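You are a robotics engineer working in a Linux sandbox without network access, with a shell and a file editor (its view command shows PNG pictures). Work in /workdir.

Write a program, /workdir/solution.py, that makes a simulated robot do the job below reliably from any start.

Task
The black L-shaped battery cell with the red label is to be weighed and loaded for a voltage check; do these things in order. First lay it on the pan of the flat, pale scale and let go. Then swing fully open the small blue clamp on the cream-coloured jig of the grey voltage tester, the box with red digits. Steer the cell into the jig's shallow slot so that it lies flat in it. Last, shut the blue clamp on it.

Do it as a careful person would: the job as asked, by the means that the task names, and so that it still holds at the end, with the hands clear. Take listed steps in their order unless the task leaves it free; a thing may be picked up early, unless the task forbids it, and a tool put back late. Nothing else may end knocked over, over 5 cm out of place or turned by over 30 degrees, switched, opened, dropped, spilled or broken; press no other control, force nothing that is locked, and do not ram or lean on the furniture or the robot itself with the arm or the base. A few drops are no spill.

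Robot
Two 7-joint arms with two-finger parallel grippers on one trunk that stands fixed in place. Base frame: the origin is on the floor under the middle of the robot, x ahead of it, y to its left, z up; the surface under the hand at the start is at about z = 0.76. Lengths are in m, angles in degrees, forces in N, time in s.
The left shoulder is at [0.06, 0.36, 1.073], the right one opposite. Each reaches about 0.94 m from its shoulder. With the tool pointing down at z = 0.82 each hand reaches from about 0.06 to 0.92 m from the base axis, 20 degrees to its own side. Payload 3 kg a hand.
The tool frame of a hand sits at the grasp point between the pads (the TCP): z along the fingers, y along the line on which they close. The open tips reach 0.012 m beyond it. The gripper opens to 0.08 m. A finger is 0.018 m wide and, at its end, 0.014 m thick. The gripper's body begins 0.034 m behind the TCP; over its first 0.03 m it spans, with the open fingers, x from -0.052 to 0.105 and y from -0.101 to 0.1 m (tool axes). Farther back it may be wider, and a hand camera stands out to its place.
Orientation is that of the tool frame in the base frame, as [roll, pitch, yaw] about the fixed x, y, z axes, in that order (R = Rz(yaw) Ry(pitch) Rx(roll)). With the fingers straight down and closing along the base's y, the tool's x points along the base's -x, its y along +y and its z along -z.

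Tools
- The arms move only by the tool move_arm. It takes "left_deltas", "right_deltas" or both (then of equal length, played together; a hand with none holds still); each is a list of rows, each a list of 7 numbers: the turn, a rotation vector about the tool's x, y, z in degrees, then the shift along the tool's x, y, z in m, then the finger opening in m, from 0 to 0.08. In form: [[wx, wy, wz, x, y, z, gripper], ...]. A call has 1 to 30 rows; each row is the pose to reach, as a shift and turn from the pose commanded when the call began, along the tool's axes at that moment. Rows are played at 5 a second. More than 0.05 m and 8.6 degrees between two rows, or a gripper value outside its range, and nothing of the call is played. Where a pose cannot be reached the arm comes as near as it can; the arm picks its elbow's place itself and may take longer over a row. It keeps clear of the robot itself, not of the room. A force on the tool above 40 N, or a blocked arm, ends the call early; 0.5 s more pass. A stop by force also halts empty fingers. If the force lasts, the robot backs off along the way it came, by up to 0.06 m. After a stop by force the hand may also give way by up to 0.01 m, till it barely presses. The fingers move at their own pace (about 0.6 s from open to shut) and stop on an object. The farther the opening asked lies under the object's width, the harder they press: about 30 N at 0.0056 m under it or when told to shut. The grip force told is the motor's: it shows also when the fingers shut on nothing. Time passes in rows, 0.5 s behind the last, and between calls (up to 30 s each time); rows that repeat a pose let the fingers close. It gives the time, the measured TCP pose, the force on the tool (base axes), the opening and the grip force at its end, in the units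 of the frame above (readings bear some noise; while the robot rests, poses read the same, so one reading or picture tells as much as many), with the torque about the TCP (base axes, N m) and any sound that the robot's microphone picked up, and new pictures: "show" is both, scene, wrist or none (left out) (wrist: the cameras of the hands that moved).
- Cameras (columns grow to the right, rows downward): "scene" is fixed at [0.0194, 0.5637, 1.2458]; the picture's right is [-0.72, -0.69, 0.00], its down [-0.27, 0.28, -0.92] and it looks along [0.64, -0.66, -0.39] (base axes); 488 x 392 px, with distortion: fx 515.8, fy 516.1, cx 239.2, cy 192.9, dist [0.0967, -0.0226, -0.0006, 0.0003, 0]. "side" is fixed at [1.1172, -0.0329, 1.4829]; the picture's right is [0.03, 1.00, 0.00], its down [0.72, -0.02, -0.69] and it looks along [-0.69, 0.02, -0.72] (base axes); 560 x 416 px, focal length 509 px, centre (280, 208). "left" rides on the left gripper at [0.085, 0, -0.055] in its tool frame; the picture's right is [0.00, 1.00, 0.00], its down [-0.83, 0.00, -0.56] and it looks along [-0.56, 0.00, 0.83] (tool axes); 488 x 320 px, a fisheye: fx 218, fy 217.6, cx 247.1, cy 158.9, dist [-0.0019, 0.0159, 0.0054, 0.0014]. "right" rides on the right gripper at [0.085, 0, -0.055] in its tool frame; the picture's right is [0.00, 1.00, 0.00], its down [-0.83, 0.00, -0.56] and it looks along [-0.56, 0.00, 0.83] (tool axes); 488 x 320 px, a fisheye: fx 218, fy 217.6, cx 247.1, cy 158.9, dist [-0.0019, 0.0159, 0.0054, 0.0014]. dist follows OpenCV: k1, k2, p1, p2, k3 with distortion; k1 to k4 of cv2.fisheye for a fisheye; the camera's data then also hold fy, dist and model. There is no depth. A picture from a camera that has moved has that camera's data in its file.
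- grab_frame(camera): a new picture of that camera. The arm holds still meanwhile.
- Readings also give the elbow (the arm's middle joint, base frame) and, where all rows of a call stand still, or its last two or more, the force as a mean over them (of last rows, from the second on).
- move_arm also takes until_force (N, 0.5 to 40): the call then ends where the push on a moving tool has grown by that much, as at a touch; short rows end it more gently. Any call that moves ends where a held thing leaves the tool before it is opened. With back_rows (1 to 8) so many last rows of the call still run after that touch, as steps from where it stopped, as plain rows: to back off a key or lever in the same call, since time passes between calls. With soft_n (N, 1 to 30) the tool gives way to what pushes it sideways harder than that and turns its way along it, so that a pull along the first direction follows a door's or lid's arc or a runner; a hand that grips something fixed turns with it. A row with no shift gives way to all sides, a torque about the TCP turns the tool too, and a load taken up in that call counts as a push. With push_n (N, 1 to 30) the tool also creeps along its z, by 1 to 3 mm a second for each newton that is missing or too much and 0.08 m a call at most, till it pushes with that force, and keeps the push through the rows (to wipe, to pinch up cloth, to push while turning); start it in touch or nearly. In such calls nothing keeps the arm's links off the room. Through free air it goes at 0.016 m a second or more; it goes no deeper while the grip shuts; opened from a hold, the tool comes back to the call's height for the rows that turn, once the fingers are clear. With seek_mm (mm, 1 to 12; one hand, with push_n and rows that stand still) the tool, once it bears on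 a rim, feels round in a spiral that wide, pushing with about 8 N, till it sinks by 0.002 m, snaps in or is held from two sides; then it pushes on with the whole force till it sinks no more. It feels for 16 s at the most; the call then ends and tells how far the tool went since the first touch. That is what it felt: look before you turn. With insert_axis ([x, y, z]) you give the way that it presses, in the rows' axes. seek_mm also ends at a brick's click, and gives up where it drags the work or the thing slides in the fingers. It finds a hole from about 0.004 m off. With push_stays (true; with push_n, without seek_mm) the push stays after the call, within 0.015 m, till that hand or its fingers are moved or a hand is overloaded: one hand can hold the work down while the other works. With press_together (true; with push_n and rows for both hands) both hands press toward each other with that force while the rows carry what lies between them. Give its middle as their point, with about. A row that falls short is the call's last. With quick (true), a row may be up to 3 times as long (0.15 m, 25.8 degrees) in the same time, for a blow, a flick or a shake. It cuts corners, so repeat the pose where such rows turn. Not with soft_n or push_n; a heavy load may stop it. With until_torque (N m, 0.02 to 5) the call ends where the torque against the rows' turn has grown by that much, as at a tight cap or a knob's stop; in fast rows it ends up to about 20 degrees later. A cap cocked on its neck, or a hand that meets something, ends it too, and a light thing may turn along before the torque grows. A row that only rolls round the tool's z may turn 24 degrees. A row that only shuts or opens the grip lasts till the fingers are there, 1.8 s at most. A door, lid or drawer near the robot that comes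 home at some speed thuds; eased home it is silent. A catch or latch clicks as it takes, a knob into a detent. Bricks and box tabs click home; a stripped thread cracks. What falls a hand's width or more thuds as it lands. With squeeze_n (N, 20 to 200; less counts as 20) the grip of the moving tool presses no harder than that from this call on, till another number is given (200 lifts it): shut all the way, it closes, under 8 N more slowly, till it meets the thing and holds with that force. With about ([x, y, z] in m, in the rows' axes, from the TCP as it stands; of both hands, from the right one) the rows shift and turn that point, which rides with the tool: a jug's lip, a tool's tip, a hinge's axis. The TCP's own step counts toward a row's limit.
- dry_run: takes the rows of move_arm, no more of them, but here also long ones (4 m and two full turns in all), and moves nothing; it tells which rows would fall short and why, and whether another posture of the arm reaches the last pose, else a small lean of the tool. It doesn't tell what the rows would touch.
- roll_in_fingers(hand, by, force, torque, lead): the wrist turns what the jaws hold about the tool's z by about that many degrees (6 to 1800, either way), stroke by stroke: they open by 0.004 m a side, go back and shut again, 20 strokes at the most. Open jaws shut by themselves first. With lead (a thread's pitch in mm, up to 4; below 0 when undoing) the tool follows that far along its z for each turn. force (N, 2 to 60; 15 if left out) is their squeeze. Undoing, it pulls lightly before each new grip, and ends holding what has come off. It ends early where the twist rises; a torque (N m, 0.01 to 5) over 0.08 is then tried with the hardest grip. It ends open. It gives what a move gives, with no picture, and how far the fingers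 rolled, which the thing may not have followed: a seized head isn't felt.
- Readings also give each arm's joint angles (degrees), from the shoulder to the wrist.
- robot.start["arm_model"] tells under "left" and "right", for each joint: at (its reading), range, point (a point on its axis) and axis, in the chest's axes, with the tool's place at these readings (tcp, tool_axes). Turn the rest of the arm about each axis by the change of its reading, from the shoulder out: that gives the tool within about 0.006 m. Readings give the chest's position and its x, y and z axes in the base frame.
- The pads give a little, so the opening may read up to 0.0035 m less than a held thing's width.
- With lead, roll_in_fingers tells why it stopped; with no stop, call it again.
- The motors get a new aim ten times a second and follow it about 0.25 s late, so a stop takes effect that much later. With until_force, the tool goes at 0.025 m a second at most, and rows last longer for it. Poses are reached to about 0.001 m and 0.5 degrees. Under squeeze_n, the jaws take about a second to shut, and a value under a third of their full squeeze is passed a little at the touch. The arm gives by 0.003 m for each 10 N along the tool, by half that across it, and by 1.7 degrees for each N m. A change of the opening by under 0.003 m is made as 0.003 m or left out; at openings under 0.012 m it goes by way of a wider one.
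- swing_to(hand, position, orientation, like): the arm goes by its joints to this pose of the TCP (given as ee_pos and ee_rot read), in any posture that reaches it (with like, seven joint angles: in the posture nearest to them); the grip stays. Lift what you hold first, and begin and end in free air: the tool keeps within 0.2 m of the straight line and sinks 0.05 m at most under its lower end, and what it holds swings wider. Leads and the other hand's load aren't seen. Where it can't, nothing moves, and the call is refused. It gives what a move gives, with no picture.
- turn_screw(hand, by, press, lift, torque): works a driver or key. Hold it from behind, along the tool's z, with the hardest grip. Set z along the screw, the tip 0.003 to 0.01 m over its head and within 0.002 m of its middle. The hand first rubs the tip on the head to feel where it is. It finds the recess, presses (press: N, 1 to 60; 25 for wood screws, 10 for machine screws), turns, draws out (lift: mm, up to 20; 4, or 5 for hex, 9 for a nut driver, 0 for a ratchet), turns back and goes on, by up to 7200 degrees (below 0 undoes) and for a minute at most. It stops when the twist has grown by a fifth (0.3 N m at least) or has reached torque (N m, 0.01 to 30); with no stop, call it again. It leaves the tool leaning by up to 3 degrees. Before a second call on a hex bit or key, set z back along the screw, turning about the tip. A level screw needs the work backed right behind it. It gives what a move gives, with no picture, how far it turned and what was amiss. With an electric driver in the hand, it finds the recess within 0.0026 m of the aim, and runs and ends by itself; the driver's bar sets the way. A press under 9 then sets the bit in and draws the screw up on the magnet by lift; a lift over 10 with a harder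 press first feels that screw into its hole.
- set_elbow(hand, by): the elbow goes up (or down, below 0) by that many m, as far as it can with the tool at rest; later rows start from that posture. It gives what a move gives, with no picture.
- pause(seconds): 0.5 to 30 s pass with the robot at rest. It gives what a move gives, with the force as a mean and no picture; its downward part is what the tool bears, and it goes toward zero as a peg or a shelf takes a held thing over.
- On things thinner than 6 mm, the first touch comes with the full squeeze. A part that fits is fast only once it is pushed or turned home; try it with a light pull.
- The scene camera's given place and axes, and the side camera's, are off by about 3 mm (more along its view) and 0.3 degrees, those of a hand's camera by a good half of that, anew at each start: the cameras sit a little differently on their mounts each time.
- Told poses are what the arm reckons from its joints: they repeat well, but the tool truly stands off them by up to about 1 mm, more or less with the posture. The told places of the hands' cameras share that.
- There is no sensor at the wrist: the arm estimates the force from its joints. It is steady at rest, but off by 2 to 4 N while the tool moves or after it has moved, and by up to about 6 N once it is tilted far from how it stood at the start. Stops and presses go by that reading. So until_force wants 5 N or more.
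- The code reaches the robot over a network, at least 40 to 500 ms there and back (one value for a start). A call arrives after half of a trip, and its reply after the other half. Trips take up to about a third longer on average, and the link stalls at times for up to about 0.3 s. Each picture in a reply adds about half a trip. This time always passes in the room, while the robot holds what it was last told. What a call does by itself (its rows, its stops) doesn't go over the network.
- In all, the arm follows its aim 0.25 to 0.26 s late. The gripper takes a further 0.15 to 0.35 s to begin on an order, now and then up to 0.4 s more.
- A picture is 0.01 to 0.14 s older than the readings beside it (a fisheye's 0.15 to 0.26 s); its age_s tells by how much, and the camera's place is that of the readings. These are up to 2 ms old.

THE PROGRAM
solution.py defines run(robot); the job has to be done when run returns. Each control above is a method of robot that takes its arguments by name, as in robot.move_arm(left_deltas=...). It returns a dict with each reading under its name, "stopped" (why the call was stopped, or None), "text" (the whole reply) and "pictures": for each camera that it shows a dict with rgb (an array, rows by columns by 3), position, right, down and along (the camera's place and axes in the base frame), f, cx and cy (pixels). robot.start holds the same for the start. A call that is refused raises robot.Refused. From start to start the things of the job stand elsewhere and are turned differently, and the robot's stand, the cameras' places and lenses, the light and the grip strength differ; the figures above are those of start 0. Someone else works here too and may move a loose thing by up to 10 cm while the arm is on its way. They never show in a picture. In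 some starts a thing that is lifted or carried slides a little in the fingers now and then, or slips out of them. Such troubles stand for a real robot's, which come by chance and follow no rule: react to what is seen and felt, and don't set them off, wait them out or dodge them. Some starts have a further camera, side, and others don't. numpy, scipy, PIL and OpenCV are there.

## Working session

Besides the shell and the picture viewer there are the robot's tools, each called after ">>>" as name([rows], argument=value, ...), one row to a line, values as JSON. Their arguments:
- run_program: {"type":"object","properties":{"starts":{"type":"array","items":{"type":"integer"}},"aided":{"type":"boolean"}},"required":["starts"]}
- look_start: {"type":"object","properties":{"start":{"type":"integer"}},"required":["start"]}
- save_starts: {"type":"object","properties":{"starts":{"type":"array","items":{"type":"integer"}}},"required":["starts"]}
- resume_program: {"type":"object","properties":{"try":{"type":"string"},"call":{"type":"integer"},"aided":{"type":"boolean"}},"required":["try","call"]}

Start 0 reads:
t: 0.0
left_ee_pos: [0.4991, 0.1478, 1.0024]
left_ee_rot: [180.0, 0.1, -179.9]
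left_wrist_force: [0.0, 0.0, 0.0]
left_wrist_torque: [0.0, 0.0, 0.0]
left_opening: 0.08
left_grasp_force: 0.1
left_joint angles: [20.8, -5.2, 5.0, 135.6, 0.6, 49.5, 25.5]
left_elbow: [0.1069, 0.334, 1.3951]
right_ee_pos: [0.5884, -0.3039, 1.0381]
right_ee_rot: [180.0, 0.0, 180.0]
right_wrist_force: [0.0, 0.0, 0.0]
right_wrist_torque: [0.0, 0.0, 0.0]
right_opening: 0.08
right_grasp_force: 0.1
right_joint angles: [4.8, -0.8, 1.3, 124.5, 0.0, 56.2, 6.1]
right_elbow: [0.1379, -0.3522, 1.3901]
chest position: [0.0, 0.0002, 1.0731]
chest axes: [[1.0, -0.0002, 0.0], [0.0002, 1.0, 0.0], [0.0, 0.0, 1.0]]
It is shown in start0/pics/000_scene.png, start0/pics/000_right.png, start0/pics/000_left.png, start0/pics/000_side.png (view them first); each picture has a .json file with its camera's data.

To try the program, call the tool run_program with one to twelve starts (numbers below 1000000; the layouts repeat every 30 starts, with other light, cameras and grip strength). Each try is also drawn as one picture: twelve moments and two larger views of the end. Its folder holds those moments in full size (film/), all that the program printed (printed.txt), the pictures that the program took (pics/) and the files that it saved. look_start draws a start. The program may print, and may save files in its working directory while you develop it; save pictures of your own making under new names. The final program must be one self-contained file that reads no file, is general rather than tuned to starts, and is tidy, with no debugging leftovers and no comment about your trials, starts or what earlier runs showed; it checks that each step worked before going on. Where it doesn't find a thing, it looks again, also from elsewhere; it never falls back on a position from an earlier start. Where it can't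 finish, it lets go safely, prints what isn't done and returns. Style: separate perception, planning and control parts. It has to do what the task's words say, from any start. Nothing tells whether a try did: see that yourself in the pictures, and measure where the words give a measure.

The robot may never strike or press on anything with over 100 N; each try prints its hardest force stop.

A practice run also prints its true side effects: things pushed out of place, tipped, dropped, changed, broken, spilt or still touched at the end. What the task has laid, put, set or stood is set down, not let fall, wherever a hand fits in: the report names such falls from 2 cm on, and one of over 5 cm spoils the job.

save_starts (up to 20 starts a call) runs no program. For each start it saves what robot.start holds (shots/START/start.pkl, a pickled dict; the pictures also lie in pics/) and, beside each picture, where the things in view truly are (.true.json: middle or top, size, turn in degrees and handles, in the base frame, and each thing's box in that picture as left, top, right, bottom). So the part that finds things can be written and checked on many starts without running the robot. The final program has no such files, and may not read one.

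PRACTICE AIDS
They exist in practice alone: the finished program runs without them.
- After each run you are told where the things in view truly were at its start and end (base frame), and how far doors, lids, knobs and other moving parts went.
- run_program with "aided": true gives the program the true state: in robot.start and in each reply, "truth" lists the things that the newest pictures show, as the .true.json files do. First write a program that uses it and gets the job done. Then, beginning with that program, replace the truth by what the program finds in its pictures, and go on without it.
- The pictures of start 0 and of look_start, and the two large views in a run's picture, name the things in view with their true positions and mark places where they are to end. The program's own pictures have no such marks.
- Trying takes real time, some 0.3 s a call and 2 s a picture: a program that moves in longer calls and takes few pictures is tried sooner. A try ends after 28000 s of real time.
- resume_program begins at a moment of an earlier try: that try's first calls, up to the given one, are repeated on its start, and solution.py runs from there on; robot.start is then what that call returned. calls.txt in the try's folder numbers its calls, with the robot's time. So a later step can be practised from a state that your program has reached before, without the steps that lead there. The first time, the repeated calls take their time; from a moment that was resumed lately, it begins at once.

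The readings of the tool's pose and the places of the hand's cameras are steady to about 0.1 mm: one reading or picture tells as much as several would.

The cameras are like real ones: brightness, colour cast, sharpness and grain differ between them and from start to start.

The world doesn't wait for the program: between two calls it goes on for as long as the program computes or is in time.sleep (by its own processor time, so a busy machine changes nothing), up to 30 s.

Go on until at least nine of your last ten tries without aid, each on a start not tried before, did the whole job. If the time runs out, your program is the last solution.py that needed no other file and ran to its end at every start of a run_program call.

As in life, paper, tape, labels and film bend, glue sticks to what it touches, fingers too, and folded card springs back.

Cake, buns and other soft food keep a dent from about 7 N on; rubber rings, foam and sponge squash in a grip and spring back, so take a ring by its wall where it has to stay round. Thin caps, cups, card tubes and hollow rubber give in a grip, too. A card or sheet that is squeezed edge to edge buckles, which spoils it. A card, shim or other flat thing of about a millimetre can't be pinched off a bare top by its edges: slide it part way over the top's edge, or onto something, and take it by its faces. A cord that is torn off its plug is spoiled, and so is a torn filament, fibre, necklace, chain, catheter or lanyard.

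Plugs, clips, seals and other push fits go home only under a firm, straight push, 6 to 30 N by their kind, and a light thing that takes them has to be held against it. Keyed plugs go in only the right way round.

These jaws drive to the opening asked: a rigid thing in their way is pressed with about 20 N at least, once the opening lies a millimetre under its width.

```bash
cd /workdir && ls -laR . | head -50 && cat start0/pics/*.json && nproc && free -g && python3 -c "import cv2, numpy, scipy; print(cv2.__version__, numpy.__version__, scipy.__version__)"; pip list 2>/dev/null
```

```text
.:
total 16
drwxr-xr-x  4 agent agent 4096 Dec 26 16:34 .
drwxr-xr-x 22 root  root  4096 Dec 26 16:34 ..
drwxr-xr-x  2 agent agent 4096 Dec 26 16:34 pics
drwxr-xr-x  3 agent agent 4096 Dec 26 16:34 start0

./pics:
total 8
drwxr-xr-x 2 agent agent 4096 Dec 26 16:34 .
drwxr-xr-x 4 agent agent 4096 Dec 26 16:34 ..

./start0:
total 12
drwxr-xr-x 3 agent agent 4096 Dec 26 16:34 .
drwxr-xr-x 4 agent agent 4096 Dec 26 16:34 ..
drwxr-xr-x 2 agent agent 4096 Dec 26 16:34 pics

./start0/pics:
total 1112
drwxr-xr-x 2 agent agent   4096 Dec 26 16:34 .
drwxr-xr-x 3 agent agent   4096 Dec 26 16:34 ..
-rw-r--r-- 1 agent agent    272 Jan  1  1970 000_left.json
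-rw-r--r-- 1 agent agent 242445 Jan  1  1970 000_left.png
-rw-r--r-- 1 agent agent    272 Jan  1  1970 000_right.json
-rw-r--r-- 1 agent agent 235534 Jan  1  1970 000_right.png
-rw-r--r-- 1 agent agent    276 Jan  1  1970 000_scene.json
-rw-r--r-- 1 agent agent 321633 Jan  1  1970 000_scene.png
-rw-r--r-- 1 agent agent    197 Jan  1  1970 000_side.json
-rw-r--r-- 1 agent agent 304656 Jan  1  1970 000_side.png
{"position": [0.4142, 0.1482, 1.0567], "right": [-0.0014, 1.0, -0.0005], "down": [0.8263, 0.0014, 0.5633], "along": [0.5633, 0.0003, -0.8263], "f": 218.0, "cx": 247.1, "cy": 158.9, "fy": 217.6, "dist": [-0.0019, 0.0159, 0.0054, 0.0014], "model": "fisheye", "age_s": 0.201}{"position": [0.5036, -0.3038, 1.0926], "right": [-0.0007, 1.0, -0.0008], "down": [0.827, 0.0011, 0.5621], "along": [0.5621, -0.0002, -0.827], "f": 218.0, "cx": 247.1, "cy": 158.9, "fy": 217.6, "dist": [-0.0019, 0.0159, 0.0054, 0.0014], "model": "fisheye", "age_s": 0.226}{"position": [0.0194, 0.5637, 1.2458], "right": [-0.723, -0.6908, 0.0], "down": [-0.2714, 0.2841, -0.9196], "along": [0.6353, -0.6649, -0.3929], "f": 515.8, "cx": 239.2, "cy": 192.9, "fy": 516.1, "dist": [0.0967, -0.0226, -0.0006, 0.0003, 0], "model": "radial", "age_s": 0.11}{"position": [1.1172, -0.0329, 1.4829], "right": [0.0323, 0.9995, 0.0], "down": [0.7246, -0.0234, -0.6888], "along": [-0.6884, 0.0222, -0.7249], "f": 508.6, "cx": 280.0, "cy": 208.0, "age_s": 0.08}2
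               total        used        free      shared  buff/cache   available
Mem:               3           0           3           0           0           3
Swap:              0           0           0
4.12.0 2.3.5 1.16.1
```

View /workdir/start0/pics/000_scene.png

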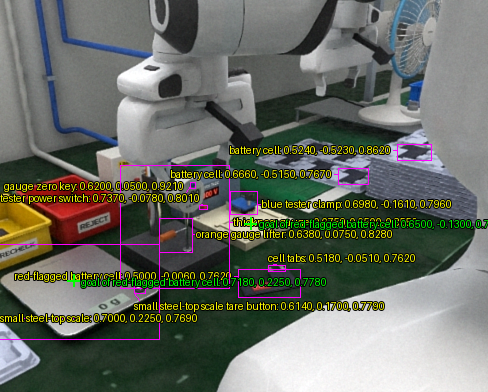

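View /workdir/start0/pics/000_side.png

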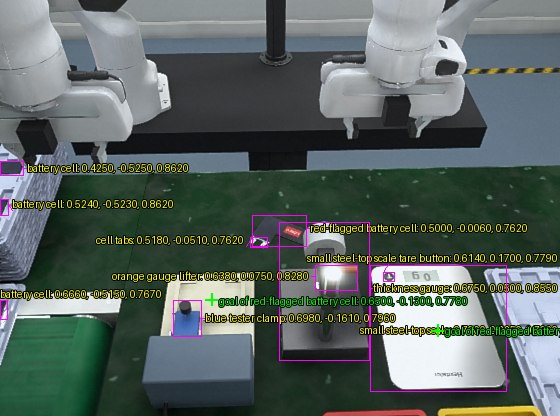

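View /workdir/start0/pics/000_left.png

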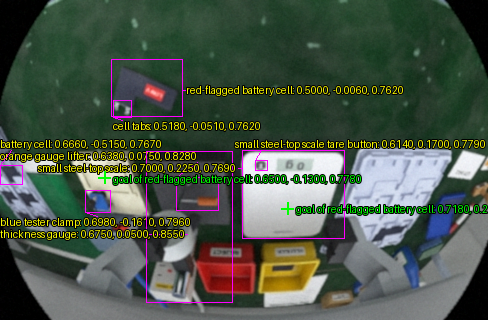

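View /workdir/start0/pics/000_right.png

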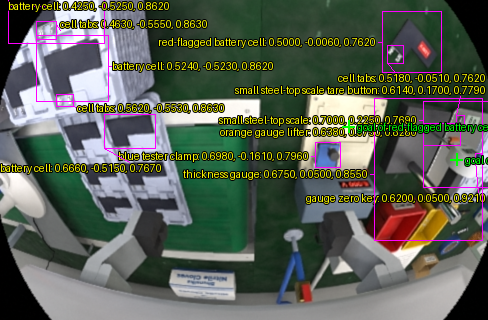

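>>> save_starts(starts=[0,1,2,3,4,5,6,7,8,9,10,11,12,13,14,15,16,17,18,19])

```text
shots/0: start.pkl, pics/000_scene.true.json, pics/000_right.true.json, pics/000_left.true.json, pics/000_side.true.json
shots/1: start.pkl, pics/000_scene.true.json, pics/000_right.true.json, pics/000_left.true.json, pics/000_side.true.json
shots/2: start.pkl, pics/000_scene.true.json, pics/000_right.true.json, pics/000_left.true.json, pics/000_side.true.json
shots/3: start.pkl, pics/000_scene.true.json, pics/000_right.true.json, pics/000_left.true.json, pics/000_side.true.json
shots/4: start.pkl, pics/000_scene.true.json, pics/000_right.true.json, pics/000_left.true.json, pics/000_side.true.json
shots/5: start.pkl, pics/000_scene.true.json, pics/000_right.true.json, pics/000_left.true.json, pics/000_side.true.json
shots/6: start.pkl, pics/000_scene.true.json, pics/000_right.true.json, pics/000_left.true.json, pics/000_side.true.json
shots/7: start.pkl, pics/000_scene.true.json, pics/000_right.true.json, pics/000_left.true.json, pics/000_side.true.json
shots/8: start.pkl, pics/000_scene.true.json, pics/000_right.true.json, pics/000_left.true.json, pics/000_side.true.json
shots/9: start.pkl, pics/000_scene.true.json, pics/000_right.true.json, pics/000_left.true.json, pics/000_side.true.json
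shots/10: start.pkl, pics/000_scene.true.json, pics/000_right.true.json, pics/000_left.true.json, pics/000_side.true.json
shots/11: start.pkl, pics/000_scene.true.json, pics/000_right.true.json, pics/000_left.true.json, pics/000_side.true.json
shots/12: start.pkl, pics/000_scene.true.json, pics/000_right.true.json, pics/000_left.true.json, pics/000_side.true.json
shots/13: start.pkl, pics/000_scene.true.json, pics/000_right.true.json, pics/000_left.true.json, pics/000_side.true.json
shots/14: start.pkl, pics/000_scene.true.json, pics/000_right.true.json, pics/000_left.true.json, pics/000_side.true.json
shots/15: start.pkl, pics/000_scene.true.json, pics/000_right.true.json, pics/000_left.true.json, pics/000_side.true.json
shots/16: start.pkl, pics/000_scene.true.json, pics/000_right.true.json, pics/000_left.true.json, pics/000_side.true.json
shots/17: start.pkl, pics/000_scene.true.json, pics/000_right.true.json, pics/000_left.true.json, pics/000_side.true.json
shots/18: start.pkl, pics/000_scene.true.json, pics/000_right.true.json, pics/000_left.true.json, pics/000_side.true.json
shots/19: start.pkl, pics/000_scene.true.json, pics/000_right.true.json, pics/000_left.true.json, pics/000_side.true.json
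```

>>> save_starts(starts=[20,21,22,23,24,25,26,27,28,29])

```text
shots/20: start.pkl, pics/000_scene.true.json, pics/000_right.true.json, pics/000_left.true.json, pics/000_side.true.json
shots/21: start.pkl, pics/000_scene.true.json, pics/000_right.true.json, pics/000_left.true.json, pics/000_side.true.json
shots/22: start.pkl, pics/000_scene.true.json, pics/000_right.true.json, pics/000_left.true.json, pics/000_side.true.json
shots/23: start.pkl, pics/000_scene.true.json, pics/000_right.true.json, pics/000_left.true.json, pics/000_side.true.json
shots/24: start.pkl, pics/000_scene.true.json, pics/000_right.true.json, pics/000_left.true.json, pics/000_side.true.json
shots/25: start.pkl, pics/000_scene.true.json, pics/000_right.true.json, pics/000_left.true.json, pics/000_side.true.json
shots/26: start.pkl, pics/000_scene.true.json, pics/000_right.true.json, pics/000_left.true.json, pics/000_side.true.json
shots/27: start.pkl, pics/000_scene.true.json, pics/000_right.true.json, pics/000_left.true.json, pics/000_side.true.json
shots/28: start.pkl, pics/000_scene.true.json, pics/000_right.true.json, pics/000_left.true.json, pics/000_side.true.json
shots/29: start.pkl, pics/000_scene.true.json, pics/000_right.true.json, pics/000_left.true.json, pics/000_side.true.json
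```

```bash
cd /workdir && ls -R shots/0 && cat shots/0/pics/000_side.true.json && python3 -c "
import pickle
d=pickle.load(open('shots/0/start.pkl','rb'))
for k,v in d.items():
    if k=='pictures':
        for c,p in v.items(): print(c,{a:(b.shape if a=='rgb' else b) for a,b in p.items()})
    else: print(k,repr(v))
"
```

```text
shots/0:
pics
start.pkl

shots/0/pics:
000_left.json
000_left.png
000_left.true.json
000_right.json
000_right.png
000_right.true.json
000_scene.json
000_scene.png
000_scene.true.json
000_side.json
000_side.png
000_side.true.json
{"time_s": 0.0, "things": [{"name": "red-flagged battery cell", "centre": [0.5, -0.006, 0.762], "size": [0.098, 0.061, 0.004], "yaw": -119.0, "tilt": 0, "foot_top_z": [0.76, 0.764], "box": [252, 215, 306, 246]}, {"name": "small steel-top scale pan", "top": [0.718, 0.225, 0.778], "size": [0.146, 0.14], "yaw": -90.0}, {"name": "blue tester clamp", "centre": [0.698, -0.161, 0.796], "handles": [[0.687, -0.161, 0.815]], "moves": "turns", "axis": [0.0, 1.0, 0.0], "pivot": [0.723, -0.161, 0.792], "now": -0.0, "shut_open": [0.0, 62.0], "box": [173, 300, 201, 336]}, {"name": "tester jig", "top": [0.65, -0.13, 0.778], "size": [0.101, 0.064], "yaw": -90.0}, {"name": "gauge zero key", "centre": [0.62, 0.05, 0.921], "handles": [[0.615, 0.05, 0.921]], "moves": "slides", "axis": [1.0, 0.0, 0.0], "now": -0.0, "shut_open": [0.0, 0.002]}, {"name": "orange gauge lifter", "centre": [0.638, 0.075, 0.828], "handles": [[0.638, 0.092, 0.835]], "moves": "slides", "axis": [0.0, 0.0, 1.0], "now": -0.0, "shut_open": [0.0, 0.02], "box": [315, 265, 357, 290]}, {"name": "small steel-top scale tare button", "centre": [0.614, 0.17, 0.779], "handles": [[0.614, 0.17, 0.781]], "moves": "slides", "axis": [0.0, 0.0, -1.0], "now": -0.0, "shut_open": [0.0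, 0.002], "box": [383, 272, 394, 281]}, {"name": "thickness gauge", "centre": [0.675, 0.05, 0.855], "size": [0.13, 0.15, 0.19], "yaw": -90.0, "tilt": 0, "foot_top_z": [0.76, 0.95], "box": [279, 222, 369, 360]}, {"name": "battery cell", "centre": [0.524, -0.523, 0.862], "size": [0.098, 0.061, 0.004], "yaw": -89.0, "tilt": 0, "foot_top_z": [0.86, 0.864], "box": [0, 199, 8, 215]}, {"name": "cell tabs", "centre": [0.562, -0.553, 0.863], "moves": "turns", "axis": [0.02, -1.0, 0.0], "pivot": [0.555, -0.522, 0.862], "now": 17.4, "shut_open": [0.0, 20.0]}, {"name": "cell tabs", "centre": [0.518, -0.051, 0.762], "moves": "turns", "axis": [-0.48, -0.88, 0.0], "pivot": [0.527, -0.021, 0.762], "now": -0.0, "shut_open": [0.0, 20.0], "box": [250, 237, 267, 247]}, {"name": "small steel-top scale", "centre": [0.7, 0.225, 0.769], "size": [0.17, 0.22, 0.018], "yaw": -90.0, "tilt": 0, "foot_top_z": [0.76, 0.778], "box": [370, 265, 506, 391]}, {"name": "cell tabs", "centre": [0.463, -0.555, 0.863], "moves": "turns", "axis": [0.03, -1.0, 0.0], "pivot": [0.456, -0.524, 0.862], "now": 17.4, "shut_open": [0.0, 20.0]}, {"name": "battery cell", "centre": [0.425, -0.525, 0.862], "size": [0.098, 0.061, 0.004], "yaw": -88.0, "tilt": 0, "foot_top_z": [0.86, 0.864], "box": [0, 161, 23, 175]}, {"name": "battery cell", "centre": [0.666, -0.515, 0.767], "size": [0.098, 0.061, 0.004], "yaw": -88.0, "tilt": 0, "foot_top_z": [0.765, 0.769], "box": [0, 300, 7, 319]}, {"name": "tester power switch", "centre": [0.737, -0.078, 0.801], "handles": [[0.735, -0.078, 0.802]], "moves": "turns", "axis": [0.0, 1.0, 0.0], "pivot": [0.749, -0.078, 0.796], "now": 22.0, "shut_open": [-22.0, 22.0]}]}stopped None
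text 't: 0.0\nleft_ee_pos: [0.4991, 0.1478, 1.0024]\nleft_ee_rot: [180.0, 0.1, -179.9]\nleft_wrist_force: [0.0, 0.0, 0.0]\nleft_wrist_torque: [0.0, 0.0, 0.0]\nleft_opening: 0.08\nleft_grasp_force: 0.1\nleft_joint angles: [20.8, -5.2, 5.0, 135.6, 0.6, 49.5, 25.5]\nleft_elbow: [0.1069, 0.334, 1.3951]\nright_ee_pos: [0.5884, -0.3039, 1.0381]\nright_ee_rot: [180.0, 0.0, 180.0]\nright_wrist_force: [0.0, 0.0, 0.0]\nright_wrist_torque: [0.0, 0.0, 0.0]\nright_opening: 0.08\nright_grasp_force: 0.1\nright_joint angles: [4.8, -0.8, 1.3, 124.5, 0.0, 56.2, 6.1]\nright_elbow: [0.1379, -0.3522, 1.3901]\nchest position: [0.0, 0.0002, 1.0731]\nchest axes: [[1.0, -0.0002, 0.0], [0.0002, 1.0, 0.0], [0.0, 0.0, 1.0]]'
t 0.0
left_ee_pos [0.4991, 0.1478, 1.0024]
left_ee_rot [180.0, 0.1, -179.9]
left_wrist_force [0.0, 0.0, 0.0]
left_wrist_torque [0.0, 0.0, 0.0]
left_opening 0.08
left_grasp_force 0.1
left_joint angles [20.8, -5.2, 5.0, 135.6, 0.6, 49.5, 25.5]
left_elbow [0.1069, 0.334, 1.3951]
right_ee_pos [0.5884, -0.3039, 1.0381]
right_ee_rot [180.0, 0.0, 180.0]
right_wrist_force [0.0, 0.0, 0.0]
right_wrist_torque [0.0, 0.0, 0.0]
right_opening 0.08
right_grasp_force 0.1
right_joint angles [4.8, -0.8, 1.3, 124.5, 0.0, 56.2, 6.1]
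right_elbow [0.1379, -0.3522, 1.3901]
chest position [0.0, 0.0002, 1.0731]
chest axes [[1.0, -0.0002, 0.0], [0.0002, 1.0, 0.0], [0.0, 0.0, 1.0]]
scene {'position': array([0.0194, 0.5637, 1.2458]), 'right': array([-0.723 , -0.6908,  0.    ]), 'down': array([-0.2714,  0.2841, -0.9196]), 'along': array([ 0.6353, -0.6649, -0.3929]), 'f': 515.8, 'cx': 239.2, 'cy': 192.9, 'fy': 516.1, 'dist': array([ 0.0967, -0.0226, -0.0006,  0.0003,  0.    ]), 'model': 'radial', 'age_s': 0.11, 'rgb': (392, 488, 3)}
right {'position': array([ 0.5036, -0.3038,  1.0926]), 'right': array([-7.e-04,  1.e+00, -8.e-04]), 'down': array([0.827 , 0.0011, 0.5621]), 'along': array([ 5.621e-01, -2.000e-04, -8.270e-01]), 'f': 218.0, 'cx': 247.1, 'cy': 158.9, 'fy': 217.6, 'dist': array([-0.0019,  0.0159,  0.0054,  0.0014]), 'model': 'fisheye', 'age_s': 0.226, 'rgb': (320, 488, 3)}
left {'position': array([0.4142, 0.1482, 1.0567]), 'right': array([-1.4e-03,  1.0e+00, -5.0e-04]), 'down': array([0.8263, 0.0014, 0.5633]), 'along': array([ 5.633e-01,  3.000e-04, -8.263e-01]), 'f': 218.0, 'cx': 247.1, 'cy': 158.9, 'fy': 217.6, 'dist': array([-0.0019,  0.0159,  0.0054,  0.0014]), 'model': 'fisheye', 'age_s': 0.201, 'rgb': (320, 488, 3)}
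side {'position': array([ 1.1172, -0.0329,  1.4829]), 'right': array([0.0323, 0.9995, 0.    ]), 'down': array([ 0.7246, -0.0234, -0.6888]), 'along': array([-0.6884,  0.0222, -0.7249]), 'f': 508.6, 'cx': 280.0, 'cy': 208.0, 'age_s': 0.08, 'rgb': (416, 560, 3)}
arm_model {'left': {'at': [20.81, -5.24, 4.95, 135.59, 0.58, 49.54, 25.46], 'range': [[-164.0, 164.0], [-99.0, 99.0], [-164.0, 164.0], [6.0, 174.0], [-164.0, 164.0], [-33.0, 179.0], [-209.0, 119.0]], 'point': [[0.06, 0.36, 0.0], [0.06, 0.36, 0.0], [0.033, 0.3703, 0.3147], [0.107, 0.3345, 0.3222], [0.4193, 0.1856, 0.1363], [0.4193, 0.1856, 0.1363], [0.4989, 0.1478, 0.0294]], 'axis': [[0.0, 0.0, -1.0], [0.3553, 0.9348, 0.0], [0.0854, -0.0324, -0.9958], [0.4343, 0.9007, 0.0079], [-0.6884, 0.3263, 0.6478], [0.4285, 0.9036, 0.0002], [-0.0014, 0.0004, 1.0]], 'slides': [False, False, False, False, False, False, False], 'tcp': [0.4991, 0.1478, -0.0706], 'tool_axes': [[-1.0, -0.0015, -0.0014], [-0.0015, 1.0, -0.0004], [0.0014, -0.0004, -1.0]]}, 'right': {'at': [4.77, -0.76, 1.32, 124.54, -0.02, 56.21, 6.06], 'range': [[-164.0, 164.0], [-99.0, 99.0], [-164.0, 164.0], [6.0, 174.0], [-164.0, 164.0], [-33.0, 179.0], [-209.0, 119.0]], 'point': [[0.06, -0.36, 0.0], [0.06, -0.36, 0.0], [0.0558, -0.3603, 0.316], [0.1378, -0.3516, 0.3171], [0.5008, -0.3129, 0.1721], [0.5008, -0.3129, 0.1721], [0.5884, -0.3036, 0.0651]], 'axis': [[0.0, 0.0, 1.0], [-0.0832, 0.9965, 0.0], [-0.0132, -0.0011, 0.9999], [-0.1062, 0.9944, -0.0003], [0.8265, 0.0881, -0.556], [-0.1063, 0.9943, -0.0006], [0.0002, -0.0006, -1.0]], 'slides': [False, False, False, False, False, False, False], 'tcp': [0.5884, -0.3036, -0.0349], 'tool_axes': [[-1.0, -0.0008, -0.0002], [-0.0008, 1.0, -0.0006], [0.0002, -0.0006, -1.0]]}}
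```

```bash
cd /workdir && mkdir -p dev v && cat > dev/tab.py <<'E'
import json,glob,pickle,numpy as np
for s in range(30):
    T={}
    for f in glob.glob(f'shots/{s}/pics/*.true.json'):
        for t in json.load(open(f))['things']:
            T[t['name']]=t
    d=pickle.load(open(f'shots/{s}/start.pkl','rb'))
    def g(n,k): return T.get(n,{}).get(k)
    print(s,'cell',g('red-flagged battery cell','centre'),g('red-flagged battery cell','yaw'),g('red-flagged battery cell','size'),'pan',g('small steel-top scale pan','top'),g('small steel-top scale pan','yaw'),'jig',g('tester jig','top'),g('tester jig','yaw'),g('tester jig','size'),'clamp',g('blue tester clamp','pivot'),g('blue tester clamp','handles'),g('blue tester clamp','now'),g('blue tester clamp','shut_open'),'gauge',g('thickness gauge','centre'),g('thickness gauge','yaw'))
    print('    ',d['left_ee_pos'],d['left_ee_rot'],d['right_ee_pos'],d['right_ee_rot'],d['chest position'],d['scene']['position'],d['side']['position'] if 'side' in d else None, sorted(T))
E
python3 dev/tab.py | cut -c1-420 | awk 'NR%2==1'; python3 dev/tab.py | awk 'NR%2==0' | cut -c1-200
```

```text
0 cell [0.5, -0.006, 0.762] -119.0 [0.098, 0.061, 0.004] pan [0.718, 0.225, 0.778] -90.0 jig [0.65, -0.13, 0.778] -90.0 [0.101, 0.064] clamp [0.723, -0.161, 0.792] [[0.687, -0.161, 0.815]] -0.0 [0.0, 62.0] gauge [0.675, 0.05, 0.855] -90.0Traceback (most recent call last):
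  File "/workdir/dev/tab.py", line 10, in <module>
    print('    ',d['left_ee_pos'],d['left_ee_rot'],d['right_ee_pos'],d['right_ee_rot'],d['chest position'],d['scene']['position'],d['side']['position'] if 'side' in d else None, sorted(T))
                                                                                                           ~^^^^^^^^^
KeyError: 'scene'
Traceback (most recent call last):
  File "/workdir/dev/tab.py", line 10, in <module>
    print('    ',d['left_ee_pos'],d['left_ee_rot'],d['right_ee_pos'],d['right_ee_rot'],d['chest position'],d['scene']['position'],d['side']['position'] if 'side' in d else None, sorted(T))
                                                                                                           ~^^^^^^^^^
KeyError: 'scene'
```

```bash
cd /workdir && python3 - <<'E'
import pickle
d=pickle.load(open('shots/0/start.pkl','rb'))
print(list(d.keys()), list(d['pictures'].keys()))
E
sed -i "s/d\['scene'\]/d['pictures']['scene']/; s/d\['side'\]/d['pictures']['side']/; s/'side' in d/'side' in d['pictures']/" dev/tab.py
python3 dev/tab.py | cut -c1-420 | awk 'NR%2==1'; python3 dev/tab.py | awk 'NR%2==0' | cut -c1-180
```

```text
['stopped', 'text', 't', 'left_ee_pos', 'left_ee_rot', 'left_wrist_force', 'left_wrist_torque', 'left_opening', 'left_grasp_force', 'left_joint angles', 'left_elbow', 'right_ee_pos', 'right_ee_rot', 'right_wrist_force', 'right_wrist_torque', 'right_opening', 'right_grasp_force', 'right_joint angles', 'right_elbow', 'chest position', 'chest axes', 'pictures', 'arm_model'] ['scene', 'right', 'left', 'side']
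0 cell [0.5, -0.006, 0.762] -119.0 [0.098, 0.061, 0.004] pan [0.718, 0.225, 0.778] -90.0 jig [0.65, -0.13, 0.778] -90.0 [0.101, 0.064] clamp [0.723, -0.161, 0.792] [[0.687, -0.161, 0.815]] -0.0 [0.0, 62.0] gauge [0.675, 0.05, 0.855] -90.0
1 cell [0.415, 0.045, 0.762] -76.0 [0.098, 0.061, 0.004] pan [0.718, 0.275, 0.778] -90.0 jig [0.65, -0.08, 0.778] -90.0 [0.101, 0.064] clamp [0.723, -0.111, 0.792] [[0.687, -0.111, 0.815]] -0.0 [0.0, 62.0] gauge [0.675, 0.1, 0.855] -90.0
2 cell [0.426, -0.111, 0.762] -61.0 [0.098, 0.061, 0.004] pan [0.768, 0.275, 0.778] -90.0 jig [0.7, -0.08, 0.778] -90.0 [0.101, 0.064] clamp [0.773, -0.111, 0.792] [[0.737, -0.111, 0.815]] -0.0 [0.0, 62.0] gauge [0.725, 0.1, 0.855] -90.0
3 cell [0.533, 0.166, 0.762] 102.0 [0.098, 0.061, 0.004] pan [0.718, 0.225, 0.778] -90.0 jig [0.65, -0.13, 0.778] -90.0 [0.101, 0.064] clamp [0.723, -0.161, 0.792] [[0.687, -0.161, 0.815]] -0.0 [0.0, 62.0] gauge [0.675, 0.05, 0.855] -90.0
4 cell [0.481, -0.105, 0.762] 99.0 [0.098, 0.061, 0.004] pan [0.718, 0.175, 0.778] -90.0 jig [0.65, -0.18, 0.778] -90.0 [0.101, 0.064] clamp [0.723, -0.211, 0.792] [[0.687, -0.211, 0.815]] -0.0 [0.0, 62.0] gauge [0.675, 0.0, 0.855] -90.0
5 cell [0.306, -0.003, 0.762] 75.0 [0.098, 0.061, 0.004] pan [0.618, 0.225, 0.778] -90.0 jig [0.55, -0.13, 0.778] -90.0 [0.101, 0.064] clamp [0.623, -0.161, 0.792] [[0.587, -0.161, 0.815]] -0.0 [0.0, 62.0] gauge [0.575, 0.05, 0.855] -90.0
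6 cell [0.379, -0.028, 0.762] -61.0 [0.098, 0.061, 0.004] pan [0.718, 0.275, 0.778] -90.0 jig [0.65, -0.08, 0.778] -90.0 [0.101, 0.064] clamp [0.723, -0.111, 0.792] [[0.687, -0.111, 0.815]] -0.0 [0.0, 62.0] gauge [0.675, 0.1, 0.855] -90.0
7 cell [0.411, 0.039, 0.762] 57.0 [0.098, 0.061, 0.004] pan [0.768, 0.275, 0.778] -90.0 jig [0.7, -0.08, 0.778] -90.0 [0.101, 0.064] clamp [0.773, -0.111, 0.792] [[0.737, -0.111, 0.815]] -0.0 [0.0, 62.0] gauge None None
8 cell [0.416, -0.191, 0.762] -80.0 [0.098, 0.061, 0.004] pan [0.718, 0.175, 0.778] -90.0 jig [0.65, -0.18, 0.778] -90.0 [0.101, 0.064] clamp [0.723, -0.211, 0.792] [[0.687, -0.211, 0.815]] -0.0 [0.0, 62.0] gauge [0.675, 0.0, 0.855] -90.0
9 cell [0.516, -0.132, 0.762] -169.0 [0.098, 0.061, 0.004] pan [0.718, 0.225, 0.778] -90.0 jig [0.65, -0.13, 0.778] -90.0 [0.101, 0.064] clamp [0.723, -0.161, 0.792] [[0.687, -0.161, 0.815]] -0.0 [0.0, 62.0] gauge [0.675, 0.05, 0.855] -90.0
10 cell [0.409, -0.094, 0.762] -7.0 [0.098, 0.061, 0.004] pan [0.718, 0.275, 0.778] -90.0 jig [0.65, -0.08, 0.778] -90.0 [0.101, 0.064] clamp [0.723, -0.111, 0.792] [[0.687, -0.111, 0.815]] -0.0 [0.0, 62.0] gauge [0.675, 0.1, 0.855] -90.0
11 cell [0.435, 0.275, 0.762] 69.0 [0.098, 0.061, 0.004] pan [0.718, 0.225, 0.778] -90.0 jig [0.65, -0.13, 0.778] -90.0 [0.101, 0.064] clamp [0.723, -0.161, 0.792] [[0.687, -0.161, 0.815]] -0.0 [0.0, 62.0] gauge [0.675, 0.05, 0.855] -90.0
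12 cell [0.379, 0.162, 0.762] 54.0 [0.098, 0.061, 0.004] pan [0.718, 0.225, 0.778] -90.0 jig [0.65, -0.13, 0.778] -90.0 [0.101, 0.064] clamp [0.723, -0.161, 0.792] [[0.687, -0.161, 0.815]] -0.0 [0.0, 62.0] gauge [0.675, 0.05, 0.855] -90.0
13 cell [0.431, 0.212, 0.762] -134.0 [0.098, 0.061, 0.004] pan [0.718, 0.175, 0.778] -90.0 jig [0.65, -0.18, 0.778] -90.0 [0.101, 0.064] clamp [0.723, -0.211, 0.792] [[0.687, -0.211, 0.815]] -0.0 [0.0, 62.0] gauge [0.675, 0.0, 0.855] -90.0
14 cell [0.365, -0.113, 0.762] -119.0 [0.098, 0.061, 0.004] pan [0.718, 0.275, 0.778] -90.0 jig [0.65, -0.08, 0.778] -90.0 [0.101, 0.064] clamp [0.723, -0.111, 0.792] [[0.687, -0.111, 0.815]] -0.0 [0.0, 62.0] gauge [0.675, 0.1, 0.855] -90.0
15 cell [0.379, -0.021, 0.762] 170.0 [0.098, 0.061, 0.004] pan [0.718, 0.225, 0.778] -90.0 jig [0.65, -0.13, 0.778] -90.0 [0.101, 0.064] clamp [0.723, -0.161, 0.792] [[0.687, -0.161, 0.815]] -0.0 [0.0, 62.0] gauge [0.675, 0.05, 0.855] -90.0
16 cell [0.484, -0.168, 0.762] 129.0 [0.098, 0.061, 0.004] pan [0.718, 0.225, 0.778] -90.0 jig [0.65, -0.13, 0.778] -90.0 [0.101, 0.064] clamp [0.723, -0.161, 0.792] [[0.687, -0.161, 0.815]] -0.0 [0.0, 62.0] gauge [0.675, 0.05, 0.855] -90.0
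17 cell [0.445, -0.021, 0.762] 99.0 [0.098, 0.061, 0.004] pan [0.718, 0.225, 0.778] -90.0 jig [0.65, -0.13, 0.778] -90.0 [0.101, 0.064] clamp [0.723, -0.161, 0.792] [[0.687, -0.161, 0.815]] -0.0 [0.0, 62.0] gauge [0.675, 0.05, 0.855] -90.0
18 cell [0.438, 0.258, 0.762] -171.0 [0.098, 0.061, 0.004] pan [0.768, 0.225, 0.778] -90.0 jig [0.7, -0.13, 0.778] -90.0 [0.101, 0.064] clamp [0.773, -0.161, 0.792] [[0.737, -0.161, 0.815]] -0.0 [0.0, 62.0] gauge [0.725, 0.05, 0.855] -90.0
19 cell [0.426, -0.109, 0.762] -101.0 [0.098, 0.061, 0.004] pan [0.668, 0.175, 0.778] -90.0 jig [0.6, -0.18, 0.778] -90.0 [0.101, 0.064] clamp [0.673, -0.211, 0.792] [[0.637, -0.211, 0.815]] -0.0 [0.0, 62.0] gauge [0.625, 0.0, 0.855] -90.0
20 cell [0.432, 0.176, 0.762] 52.0 [0.098, 0.061, 0.004] pan [0.718, 0.275, 0.778] -90.0 jig [0.65, -0.08, 0.778] -90.0 [0.101, 0.064] clamp [0.723, -0.111, 0.792] [[0.687, -0.111, 0.815]] -0.0 [0.0, 62.0] gauge [0.675, 0.1, 0.855] -90.0
21 cell [0.402, 0.091, 0.762] -69.0 [0.098, 0.061, 0.004] pan [0.718, 0.225, 0.778] -90.0 jig [0.65, -0.13, 0.778] -90.0 [0.101, 0.064] clamp [0.723, -0.161, 0.792] [[0.687, -0.161, 0.815]] -0.0 [0.0, 62.0] gauge [0.675, 0.05, 0.855] -90.0
22 cell [0.381, 0.052, 0.762] -56.0 [0.098, 0.061, 0.004] pan [0.718, 0.175, 0.778] -90.0 jig [0.65, -0.18, 0.778] -90.0 [0.101, 0.064] clamp [0.723, -0.211, 0.792] [[0.687, -0.211, 0.815]] -0.0 [0.0, 62.0] gauge [0.675, 0.0, 0.855] -90.0
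23 cell [0.338, -0.175, 0.762] -171.0 [0.098, 0.061, 0.004] pan [0.668, 0.175, 0.778] -90.0 jig [0.6, -0.18, 0.778] -90.0 [0.101, 0.064] clamp [0.673, -0.211, 0.792] [[0.637, -0.211, 0.815]] -0.0 [0.0, 62.0] gauge [0.625, 0.0, 0.855] -90.0
24 cell [0.484, 0.151, 0.762] -139.0 [0.098, 0.061, 0.004] pan [0.718, 0.175, 0.778] -90.0 jig [0.65, -0.18, 0.778] -90.0 [0.101, 0.064] clamp [0.723, -0.211, 0.792] [[0.687, -0.211, 0.815]] -0.0 [0.0, 62.0] gauge [0.675, 0.0, 0.855] -90.0
25 cell [0.514, 0.266, 0.762] -125.0 [0.098, 0.061, 0.004] pan [0.718, 0.225, 0.778] -90.0 jig [0.65, -0.13, 0.778] -90.0 [0.101, 0.064] clamp [0.723, -0.161, 0.792] [[0.687, -0.161, 0.815]] -0.0 [0.0, 62.0] gauge [0.675, 0.05, 0.855] -90.0
26 cell [0.429, -0.064, 0.762] -45.0 [0.098, 0.061, 0.004] pan [0.718, 0.225, 0.778] -90.0 jig [0.65, -0.13, 0.778] -90.0 [0.101, 0.064] clamp [0.723, -0.161, 0.792] [[0.687, -0.161, 0.815]] -0.0 [0.0, 62.0] gauge [0.675, 0.05, 0.855] -90.0
27 cell [0.424, -0.147, 0.762] -74.0 [0.098, 0.061, 0.004] pan [0.718, 0.225, 0.778] -90.0 jig [0.65, -0.13, 0.778] -90.0 [0.101, 0.064] clamp [0.723, -0.161, 0.792] [[0.687, -0.161, 0.815]] -0.0 [0.0, 62.0] gauge [0.675, 0.05, 0.855] -90.0
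28 cell [0.455, -0.138, 0.762] 35.0 [0.098, 0.061, 0.004] pan [0.718, 0.175, 0.778] -90.0 jig [0.65, -0.18, 0.778] -90.0 [0.101, 0.064] clamp [0.723, -0.211, 0.792] [[0.687, -0.211, 0.815]] -0.0 [0.0, 62.0] gauge [0.675, 0.0, 0.855] -90.0
29 cell [0.321, 0.251, 0.762] -155.0 [0.098, 0.061, 0.004] pan [0.668, 0.275, 0.778] -90.0 jig [0.6, -0.08, 0.778] -90.0 [0.101, 0.064] clamp [0.673, -0.111, 0.792] [[0.637, -0.111, 0.815]] -0.0 [0.0, 62.0] gauge [0.625, 0.1, 0.855] -90.0
     [0.4991, 0.1478, 1.0024] [180.0, 0.1, -179.9] [0.5884, -0.3039, 1.0381] [180.0, 0.0, 180.0] [0.0, 0.0002, 1.0731] [0.0194 0.5637 1.2458] [ 1.1172 -0.0329  1.4829] ['battery ce
     [0.6242, 0.3034, 1.0072] [180.0, 0.0, -180.0] [0.6124, -0.2913, 1.0937] [-180.0, 0.0, -180.0] [0.0001, 0.0, 1.073] [ 0.9171 -0.6519  1.1756] [1.1646 0.2356 1.3786] ['battery c
     [0.6374, 0.223, 1.0607] [-180.0, 0.0, -180.0] [0.6266, -0.2564, 1.0178] [180.0, 0.0, -180.0] [0.0001, -0.0, 1.073] [ 1.2382 -0.2706  1.2261] [0.2577 0.712  1.3997] ['battery c
     [0.5773, 0.2086, 1.0523] [180.0, 0.0, 180.0] [0.5099, -0.2108, 1.0677] [-180.0, 0.1, 180.0] [0.0, -0.0004, 1.0732] [0.0762 0.6054 1.1835] [1.13   0.0735 1.4242] ['battery cell
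     [0.4784, 0.0803, 1.0642] [-180.0, 0.0, -180.0] [0.4172, -0.3085, 1.0856] [-179.8, 0.1, -179.8] [-0.0001, 0.0001, 1.073] [ 1.0769 -0.5294  1.1966] [0.3366 0.5935 1.3974] ['batt
     [0.5481, 0.1437, 1.0272] [179.9, 0.0, -180.0] [0.5491, -0.2646, 1.0252] [-180.0, 0.0, 179.9] [-0.0001, 0.0, 1.0731] [-0.0296  1.047   1.3261] [1.0165 0.219  1.4133] ['battery 
     [0.5077, 0.1471, 1.0204] [-180.0, 0.1, 180.0] [0.5631, -0.296, 1.0097] [180.0, -0.1, 179.9] [-0.0, -0.0001, 1.0728] [0.9096 0.7195 1.1534] [ 1.1635 -0.0885  1.4051] ['battery 
     [0.5176, 0.1947, 1.0678] [180.0, -0.1, 179.9] [0.5677, -0.2458, 1.0012] [180.0, 0.0, 179.9] [0.0, -0.0001, 1.073] [0.2169 0.7836 1.254 ] [ 1.1507 -0.0054  1.4817] ['battery ce
     [0.5373, 0.1567, 1.0616] [180.0, -0.1, -180.0] [0.4492, -0.3601, 1.0955] [-180.0, -0.1, -180.0] [0.0001, -0.0002, 1.0729] [ 0.6223 -0.8663  1.0607] [0.1391 0.5944 1.3308] ['ba
     [0.5056, 0.1276, 1.0202] [180.0, 0.0, -180.0] [0.6157, -0.3016, 1.0886] [-180.0, 0.0, 180.0] [0.0002, -0.0, 1.0732] [0.1721 1.0239 1.3478] [ 1.1953 -0.1976  1.3447] ['battery 
     [0.4934, 0.167, 1.0519] [-179.7, -0.2, -179.6] [0.4771, -0.2189, 1.0937] [-180.0, 0.0, 180.0] [-0.0, 0.0001, 1.0729] [0.1669 0.8141 1.088 ] [1.0871 0.2421 1.4607] ['battery ce
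     [0.5685, 0.1848, 1.0695] [179.9, 0.0, 179.8] [0.5317, -0.193, 1.0417] [-180.0, 0.0, 180.0] [0.0001, -0.0001, 1.0729] [0.9453 0.6947 1.2052] [0.2475 0.6988 1.3993] ['battery ce
     [0.5754, 0.2184, 1.0302] [180.0, 0.0, 180.0] [0.5486, -0.2261, 1.0384] [180.0, 0.0, -179.9] [-0.0, 0.0001, 1.0729] [0.1364 0.7668 1.1512] [1.1674 0.0664 1.3715] ['battery cell
     [0.6428, 0.2395, 1.0362] [179.9, 0.0, -180.0] [0.4986, -0.2918, 0.999] [-179.9, -0.2, -180.0] [0.0, -0.0, 1.0731] [0.1315 0.6909 1.2567] [ 1.1934 -0.1636  1.3673] ['battery ce
     [0.6251, 0.1948, 1.0289] [-180.0, 0.0, 180.0] [0.6027, -0.3084, 1.087] [180.0, 0.0, -180.0] [0.0001, -0.0002, 1.0728] [-0.0494  1.1172  1.1074] [ 0.1585 -0.6556  1.396 ] ['bat
     [0.6021, 0.1701, 0.9893] [-179.9, -0.1, 179.8] [0.6135, -0.2664, 0.9893] [180.0, 0.0, -180.0] [0.0001, -0.0001, 1.0729] [0.063  0.727  1.1524] [ 1.0948 -0.0438  1.4797] ['batt
     [0.5093, 0.1285, 1.041] [180.0, 0.0, 179.9] [0.6086, -0.3174, 1.017] [-180.0, 0.0, 180.0] [0.0001, 0.0, 1.0729] [ 0.0101 -0.5693  1.2656] [1.1842 0.1942 1.3612] ['battery cell
     [0.4917, 0.1884, 0.9912] [180.0, 0.0, -180.0] [0.6176, -0.2923, 0.9994] [-180.0, 0.0, 179.9] [-0.0002, -0.0001, 1.0732] [ 0.0655 -0.6752  1.0924] [ 1.1996 -0.0139  1.3491] ['b
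     [0.6552, 0.2412, 1.0878] [180.0, 0.0, -180.0] [0.5803, -0.234, 1.0227] [-180.0, 0.0, 180.0] [0.0, 0.0001, 1.0729] [0.2011 0.8119 1.1125] [ 0.3027 -1.0226  2.1308] ['battery ce
     [0.4057, 0.0626, 1.0555] [-180.0, 0.1, -180.0] [0.5068, -0.3883, 1.0475] [180.0, -0.1, 180.0] [0.0, -0.0, 1.0729] [ 0.8836 -0.7219  1.2254] [1.0525 0.0899 1.4923] ['battery ce
     [0.4811, 0.2662, 1.0381] [180.0, 0.1, 180.0] [0.5301, -0.186, 1.0689] [180.0, -0.1, -180.0] [-0.0001, -0.0001, 1.073] [ 1.0434 -0.4637  1.1586] [0.4587 0.6422 1.5158] ['batter
     [0.5917, 0.222, 1.0084] [-179.9, 0.0, 180.0] [0.5432, -0.2901, 1.0458] [-180.0, 0.0, -179.9] [0.0, 0.0, 1.0731] [ 0.3923 -0.8137  1.0932] [ 1.1286 -0.1387  1.4274] ['battery c
     [0.5977, 0.1013, 1.0856] [-180.0, 0.0, 179.9] [0.4323, -0.3214, 1.0903] [-180.0, 0.0, 180.0] [-0.0, -0.0002, 1.0729] [ 0.6874 -0.8319  1.0815] [ 1.0773 -0.4424  1.334 ] ['batt
     [0.4814, 0.0569, 0.9917] [180.0, 0.0, -180.0] [0.4727, -0.2969, 1.0045] [180.0, 0.0, -180.0] [0.0, 0.0001, 1.073] [-0.2177 -0.9612  1.2903] [1.2397 0.1263 1.7672] ['battery ce
     [0.553, 0.1233, 1.0434] [-180.0, 0.0, 180.0] [0.4826, -0.3048, 1.037] [-180.0, 0.0, -180.0] [-0.0, -0.0001, 1.0731] [-5.0000e-04  9.7920e-01  1.1757e+00] [ 1.1124 -0.1232  1.4
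     [0.5603, 0.1596, 1.083] [-180.0, 0.0, 180.0] [0.5035, -0.239, 1.0757] [180.0, 0.0, 180.0] [-0.0, 0.0, 1.0728] [ 0.1417 -0.6476  1.0927] [1.2831 0.5671 1.624 ] ['battery cell',
     [0.6519, 0.1548, 0.9982] [180.0, 0.0, -180.0] [0.552, -0.3204, 1.016] [-180.0, 0.0, 180.0] [0.0001, -0.0001, 1.0731] [0.2364 0.7416 1.1939] [ 0.4113 -0.8076  1.8076] ['battery
     [0.6704, 0.1958, 1.0561] [-180.0, 0.0, 180.0] [0.5221, -0.3333, 1.0467] [180.0, -0.1, 180.0] [0.0001, 0.0001, 1.0732] [ 1.0007 -0.666   1.0557] [1.1489 0.0174 1.4424] ['batter
     [0.5677, 0.1204, 1.0744] [180.0, 0.0, -180.0] [0.4662, -0.2689, 1.0219] [-180.0, 0.0, -180.0] [-0.0001, -0.0, 1.073] [0.9144 0.6347 1.1487] [ 1.1449 -0.07    1.3991] ['battery
     [0.4941, 0.2025, 1.0003] [180.0, 0.0, 179.9] [0.4606, -0.2276, 1.0764] [180.0, -0.1, -180.0] [0.0001, -0.0001, 1.073] [-0.0089  0.7599  1.1833] [ 0.0669 -0.5919  1.3628] ['bat
```

```bash
cd /workdir && cat > dev/sheet.py <<'E'
import pickle,numpy as np,cv2,sys
def sheet(starts,name):
    rows=[]
    for s in starts:
        d=pickle.load(open(f'shots/{s}/start.pkl','rb'))
        ims=[]
        for c in ['scene','side','left','right']:
            im=np.zeros((416,560 if c=='side' else 488,3),np.uint8)
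            if c in d['pictures']:
                r=d['pictures'][c]['rgb']; h=min(416,r.shape[0]); w=min(im.shape[1],r.shape[1]); im[:h,:w]=r[:h,:w]
            ims.append(im)
        row=np.hstack(ims); cv2.putText(row,str(s),(5,25),0,1,(255,255,0),2); rows.append(row)
    cv2.imwrite(name,np.vstack(rows)[:,:,::-1])
sheet([0,1,2],'v/s0.png'); sheet([3,4,5],'v/s1.png'); sheet([7,8,9],'v/s2.png')
for s in range(30):
    d=pickle.load(open(f'shots/{s}/start.pkl','rb'))
    print(s,{c:(p['rgb'].shape[:2],p['f'],p.get('model')) for c,p in d['pictures'].items()})
E
python3 dev/sheet.py
```

```text
0 {'scene': ((392, 488), 515.8, 'radial'), 'right': ((320, 488), 218.0, 'fisheye'), 'left': ((320, 488), 218.0, 'fisheye'), 'side': ((416, 560), 508.6, None)}
1 {'scene': ((392, 488), 523.4, 'radial'), 'right': ((320, 488), 218.0, 'fisheye'), 'left': ((320, 488), 218.0, 'fisheye'), 'side': ((416, 560), 473.4, None)}
2 {'scene': ((392, 488), 435.9, 'radial'), 'right': ((320, 488), 218.0, 'fisheye'), 'left': ((320, 488), 218.0, 'fisheye'), 'side': ((416, 560), 482.9, None)}
3 {'scene': ((392, 488), 523.4, 'radial'), 'right': ((320, 488), 218.0, 'fisheye'), 'left': ((320, 488), 218.0, 'fisheye'), 'side': ((416, 560), 504.9, None)}
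4 {'scene': ((392, 488), 450.1, 'radial'), 'right': ((320, 488), 218.0, 'fisheye'), 'left': ((320, 488), 218.0, 'fisheye'), 'side': ((416, 560), 503.3, None)}
5 {'scene': ((392, 488), 523.4, 'radial'), 'right': ((320, 488), 218.0, 'fisheye'), 'left': ((320, 488), 218.0, 'fisheye'), 'side': ((416, 560), 479.3, None)}
6 {'scene': ((392, 488), 461.8, 'radial'), 'right': ((320, 488), 218.0, 'fisheye'), 'left': ((320, 488), 218.0, 'fisheye'), 'side': ((416, 560), 486.3, None)}
7 {'scene': ((392, 488), 409.4, 'radial'), 'right': ((320, 488), 218.0, 'fisheye'), 'left': ((320, 488), 218.0, 'fisheye'), 'side': ((416, 560), 469.3, None)}
8 {'scene': ((392, 488), 515.9, 'radial'), 'right': ((320, 488), 218.0, 'fisheye'), 'left': ((320, 488), 218.0, 'fisheye'), 'side': ((416, 560), 498.4, None)}
9 {'scene': ((392, 488), 523.4, 'radial'), 'right': ((320, 488), 218.0, 'fisheye'), 'left': ((320, 488), 218.0, 'fisheye'), 'side': ((416, 560), 506.0, None)}
10 {'scene': ((392, 488), 439.2, 'radial'), 'right': ((320, 488), 218.0, 'fisheye'), 'left': ((320, 488), 218.0, 'fisheye'), 'side': ((416, 560), 434.2, None)}
11 {'scene': ((392, 488), 451.5, 'radial'), 'right': ((320, 488), 218.0, 'fisheye'), 'left': ((320, 488), 218.0, 'fisheye'), 'side': ((416, 560), 493.3, None)}
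12 {'scene': ((392, 488), 523.4, 'radial'), 'right': ((320, 488), 218.0, 'fisheye'), 'left': ((320, 488), 218.0, 'fisheye'), 'side': ((416, 560), 477.8, None)}
13 {'scene': ((392, 488), 451.4, 'radial'), 'right': ((320, 488), 218.0, 'fisheye'), 'left': ((320, 488), 218.0, 'fisheye'), 'side': ((416, 560), 542.5, None)}
14 {'scene': ((392, 488), 523.4, 'radial'), 'right': ((320, 488), 218.0, 'fisheye'), 'left': ((320, 488), 218.0, 'fisheye'), 'side': ((416, 560), 501.7, None)}
15 {'scene': ((392, 488), 523.4, 'radial'), 'right': ((320, 488), 218.0, 'fisheye'), 'left': ((320, 488), 218.0, 'fisheye'), 'side': ((416, 560), 465.2, None)}
16 {'scene': ((392, 488), 523.4, 'radial'), 'right': ((320, 488), 218.0, 'fisheye'), 'left': ((320, 488), 218.0, 'fisheye'), 'side': ((416, 560), 497.5, None)}
17 {'scene': ((392, 488), 523.4, 'radial'), 'right': ((320, 488), 218.0, 'fisheye'), 'left': ((320, 488), 218.0, 'fisheye'), 'side': ((416, 560), 521.9, None)}
18 {'scene': ((392, 488), 439.5, 'radial'), 'right': ((320, 488), 218.0, 'fisheye'), 'left': ((320, 488), 218.0, 'fisheye'), 'side': ((416, 560), 571.5, None)}
19 {'scene': ((392, 488), 523.4, 'radial'), 'right': ((320, 488), 218.0, 'fisheye'), 'left': ((320, 488), 218.0, 'fisheye'), 'side': ((416, 560), 502.3, None)}
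20 {'scene': ((392, 488), 521.4, 'radial'), 'right': ((320, 488), 218.0, 'fisheye'), 'left': ((320, 488), 218.0, 'fisheye'), 'side': ((416, 560), 476.0, None)}
21 {'scene': ((392, 488), 508.5, 'radial'), 'right': ((320, 488), 218.0, 'fisheye'), 'left': ((320, 488), 218.0, 'fisheye'), 'side': ((416, 560), 512.0, None)}
22 {'scene': ((392, 488), 523.4, 'radial'), 'right': ((320, 488), 218.0, 'fisheye'), 'left': ((320, 488), 218.0, 'fisheye'), 'side': ((416, 560), 514.5, None)}
23 {'scene': ((392, 488), 523.4, 'radial'), 'right': ((320, 488), 218.0, 'fisheye'), 'left': ((320, 488), 218.0, 'fisheye'), 'side': ((416, 560), 571.5, None)}
24 {'scene': ((392, 488), 523.4, 'radial'), 'right': ((320, 488), 218.0, 'fisheye'), 'left': ((320, 488), 218.0, 'fisheye'), 'side': ((416, 560), 504.5, None)}
25 {'scene': ((392, 488), 490.9, 'radial'), 'right': ((320, 488), 218.0, 'fisheye'), 'left': ((320, 488), 218.0, 'fisheye'), 'side': ((416, 560), 571.5, None)}
26 {'scene': ((392, 488), 436.5, 'radial'), 'right': ((320, 488), 218.0, 'fisheye'), 'left': ((320, 488), 218.0, 'fisheye'), 'side': ((416, 560), 571.5, None)}
27 {'scene': ((392, 488), 499.8, 'radial'), 'right': ((320, 488), 218.0, 'fisheye'), 'left': ((320, 488), 218.0, 'fisheye'), 'side': ((416, 560), 477.6, None)}
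28 {'scene': ((392, 488), 474.6, 'radial'), 'right': ((320, 488), 218.0, 'fisheye'), 'left': ((320, 488), 218.0, 'fisheye'), 'side': ((416, 560), 510.0, None)}
29 {'scene': ((392, 488), 495.4, 'radial'), 'right': ((320, 488), 218.0, 'fisheye'), 'left': ((320, 488), 218.0, 'fisheye'), 'side': ((416, 560), 539.9, None)}
```

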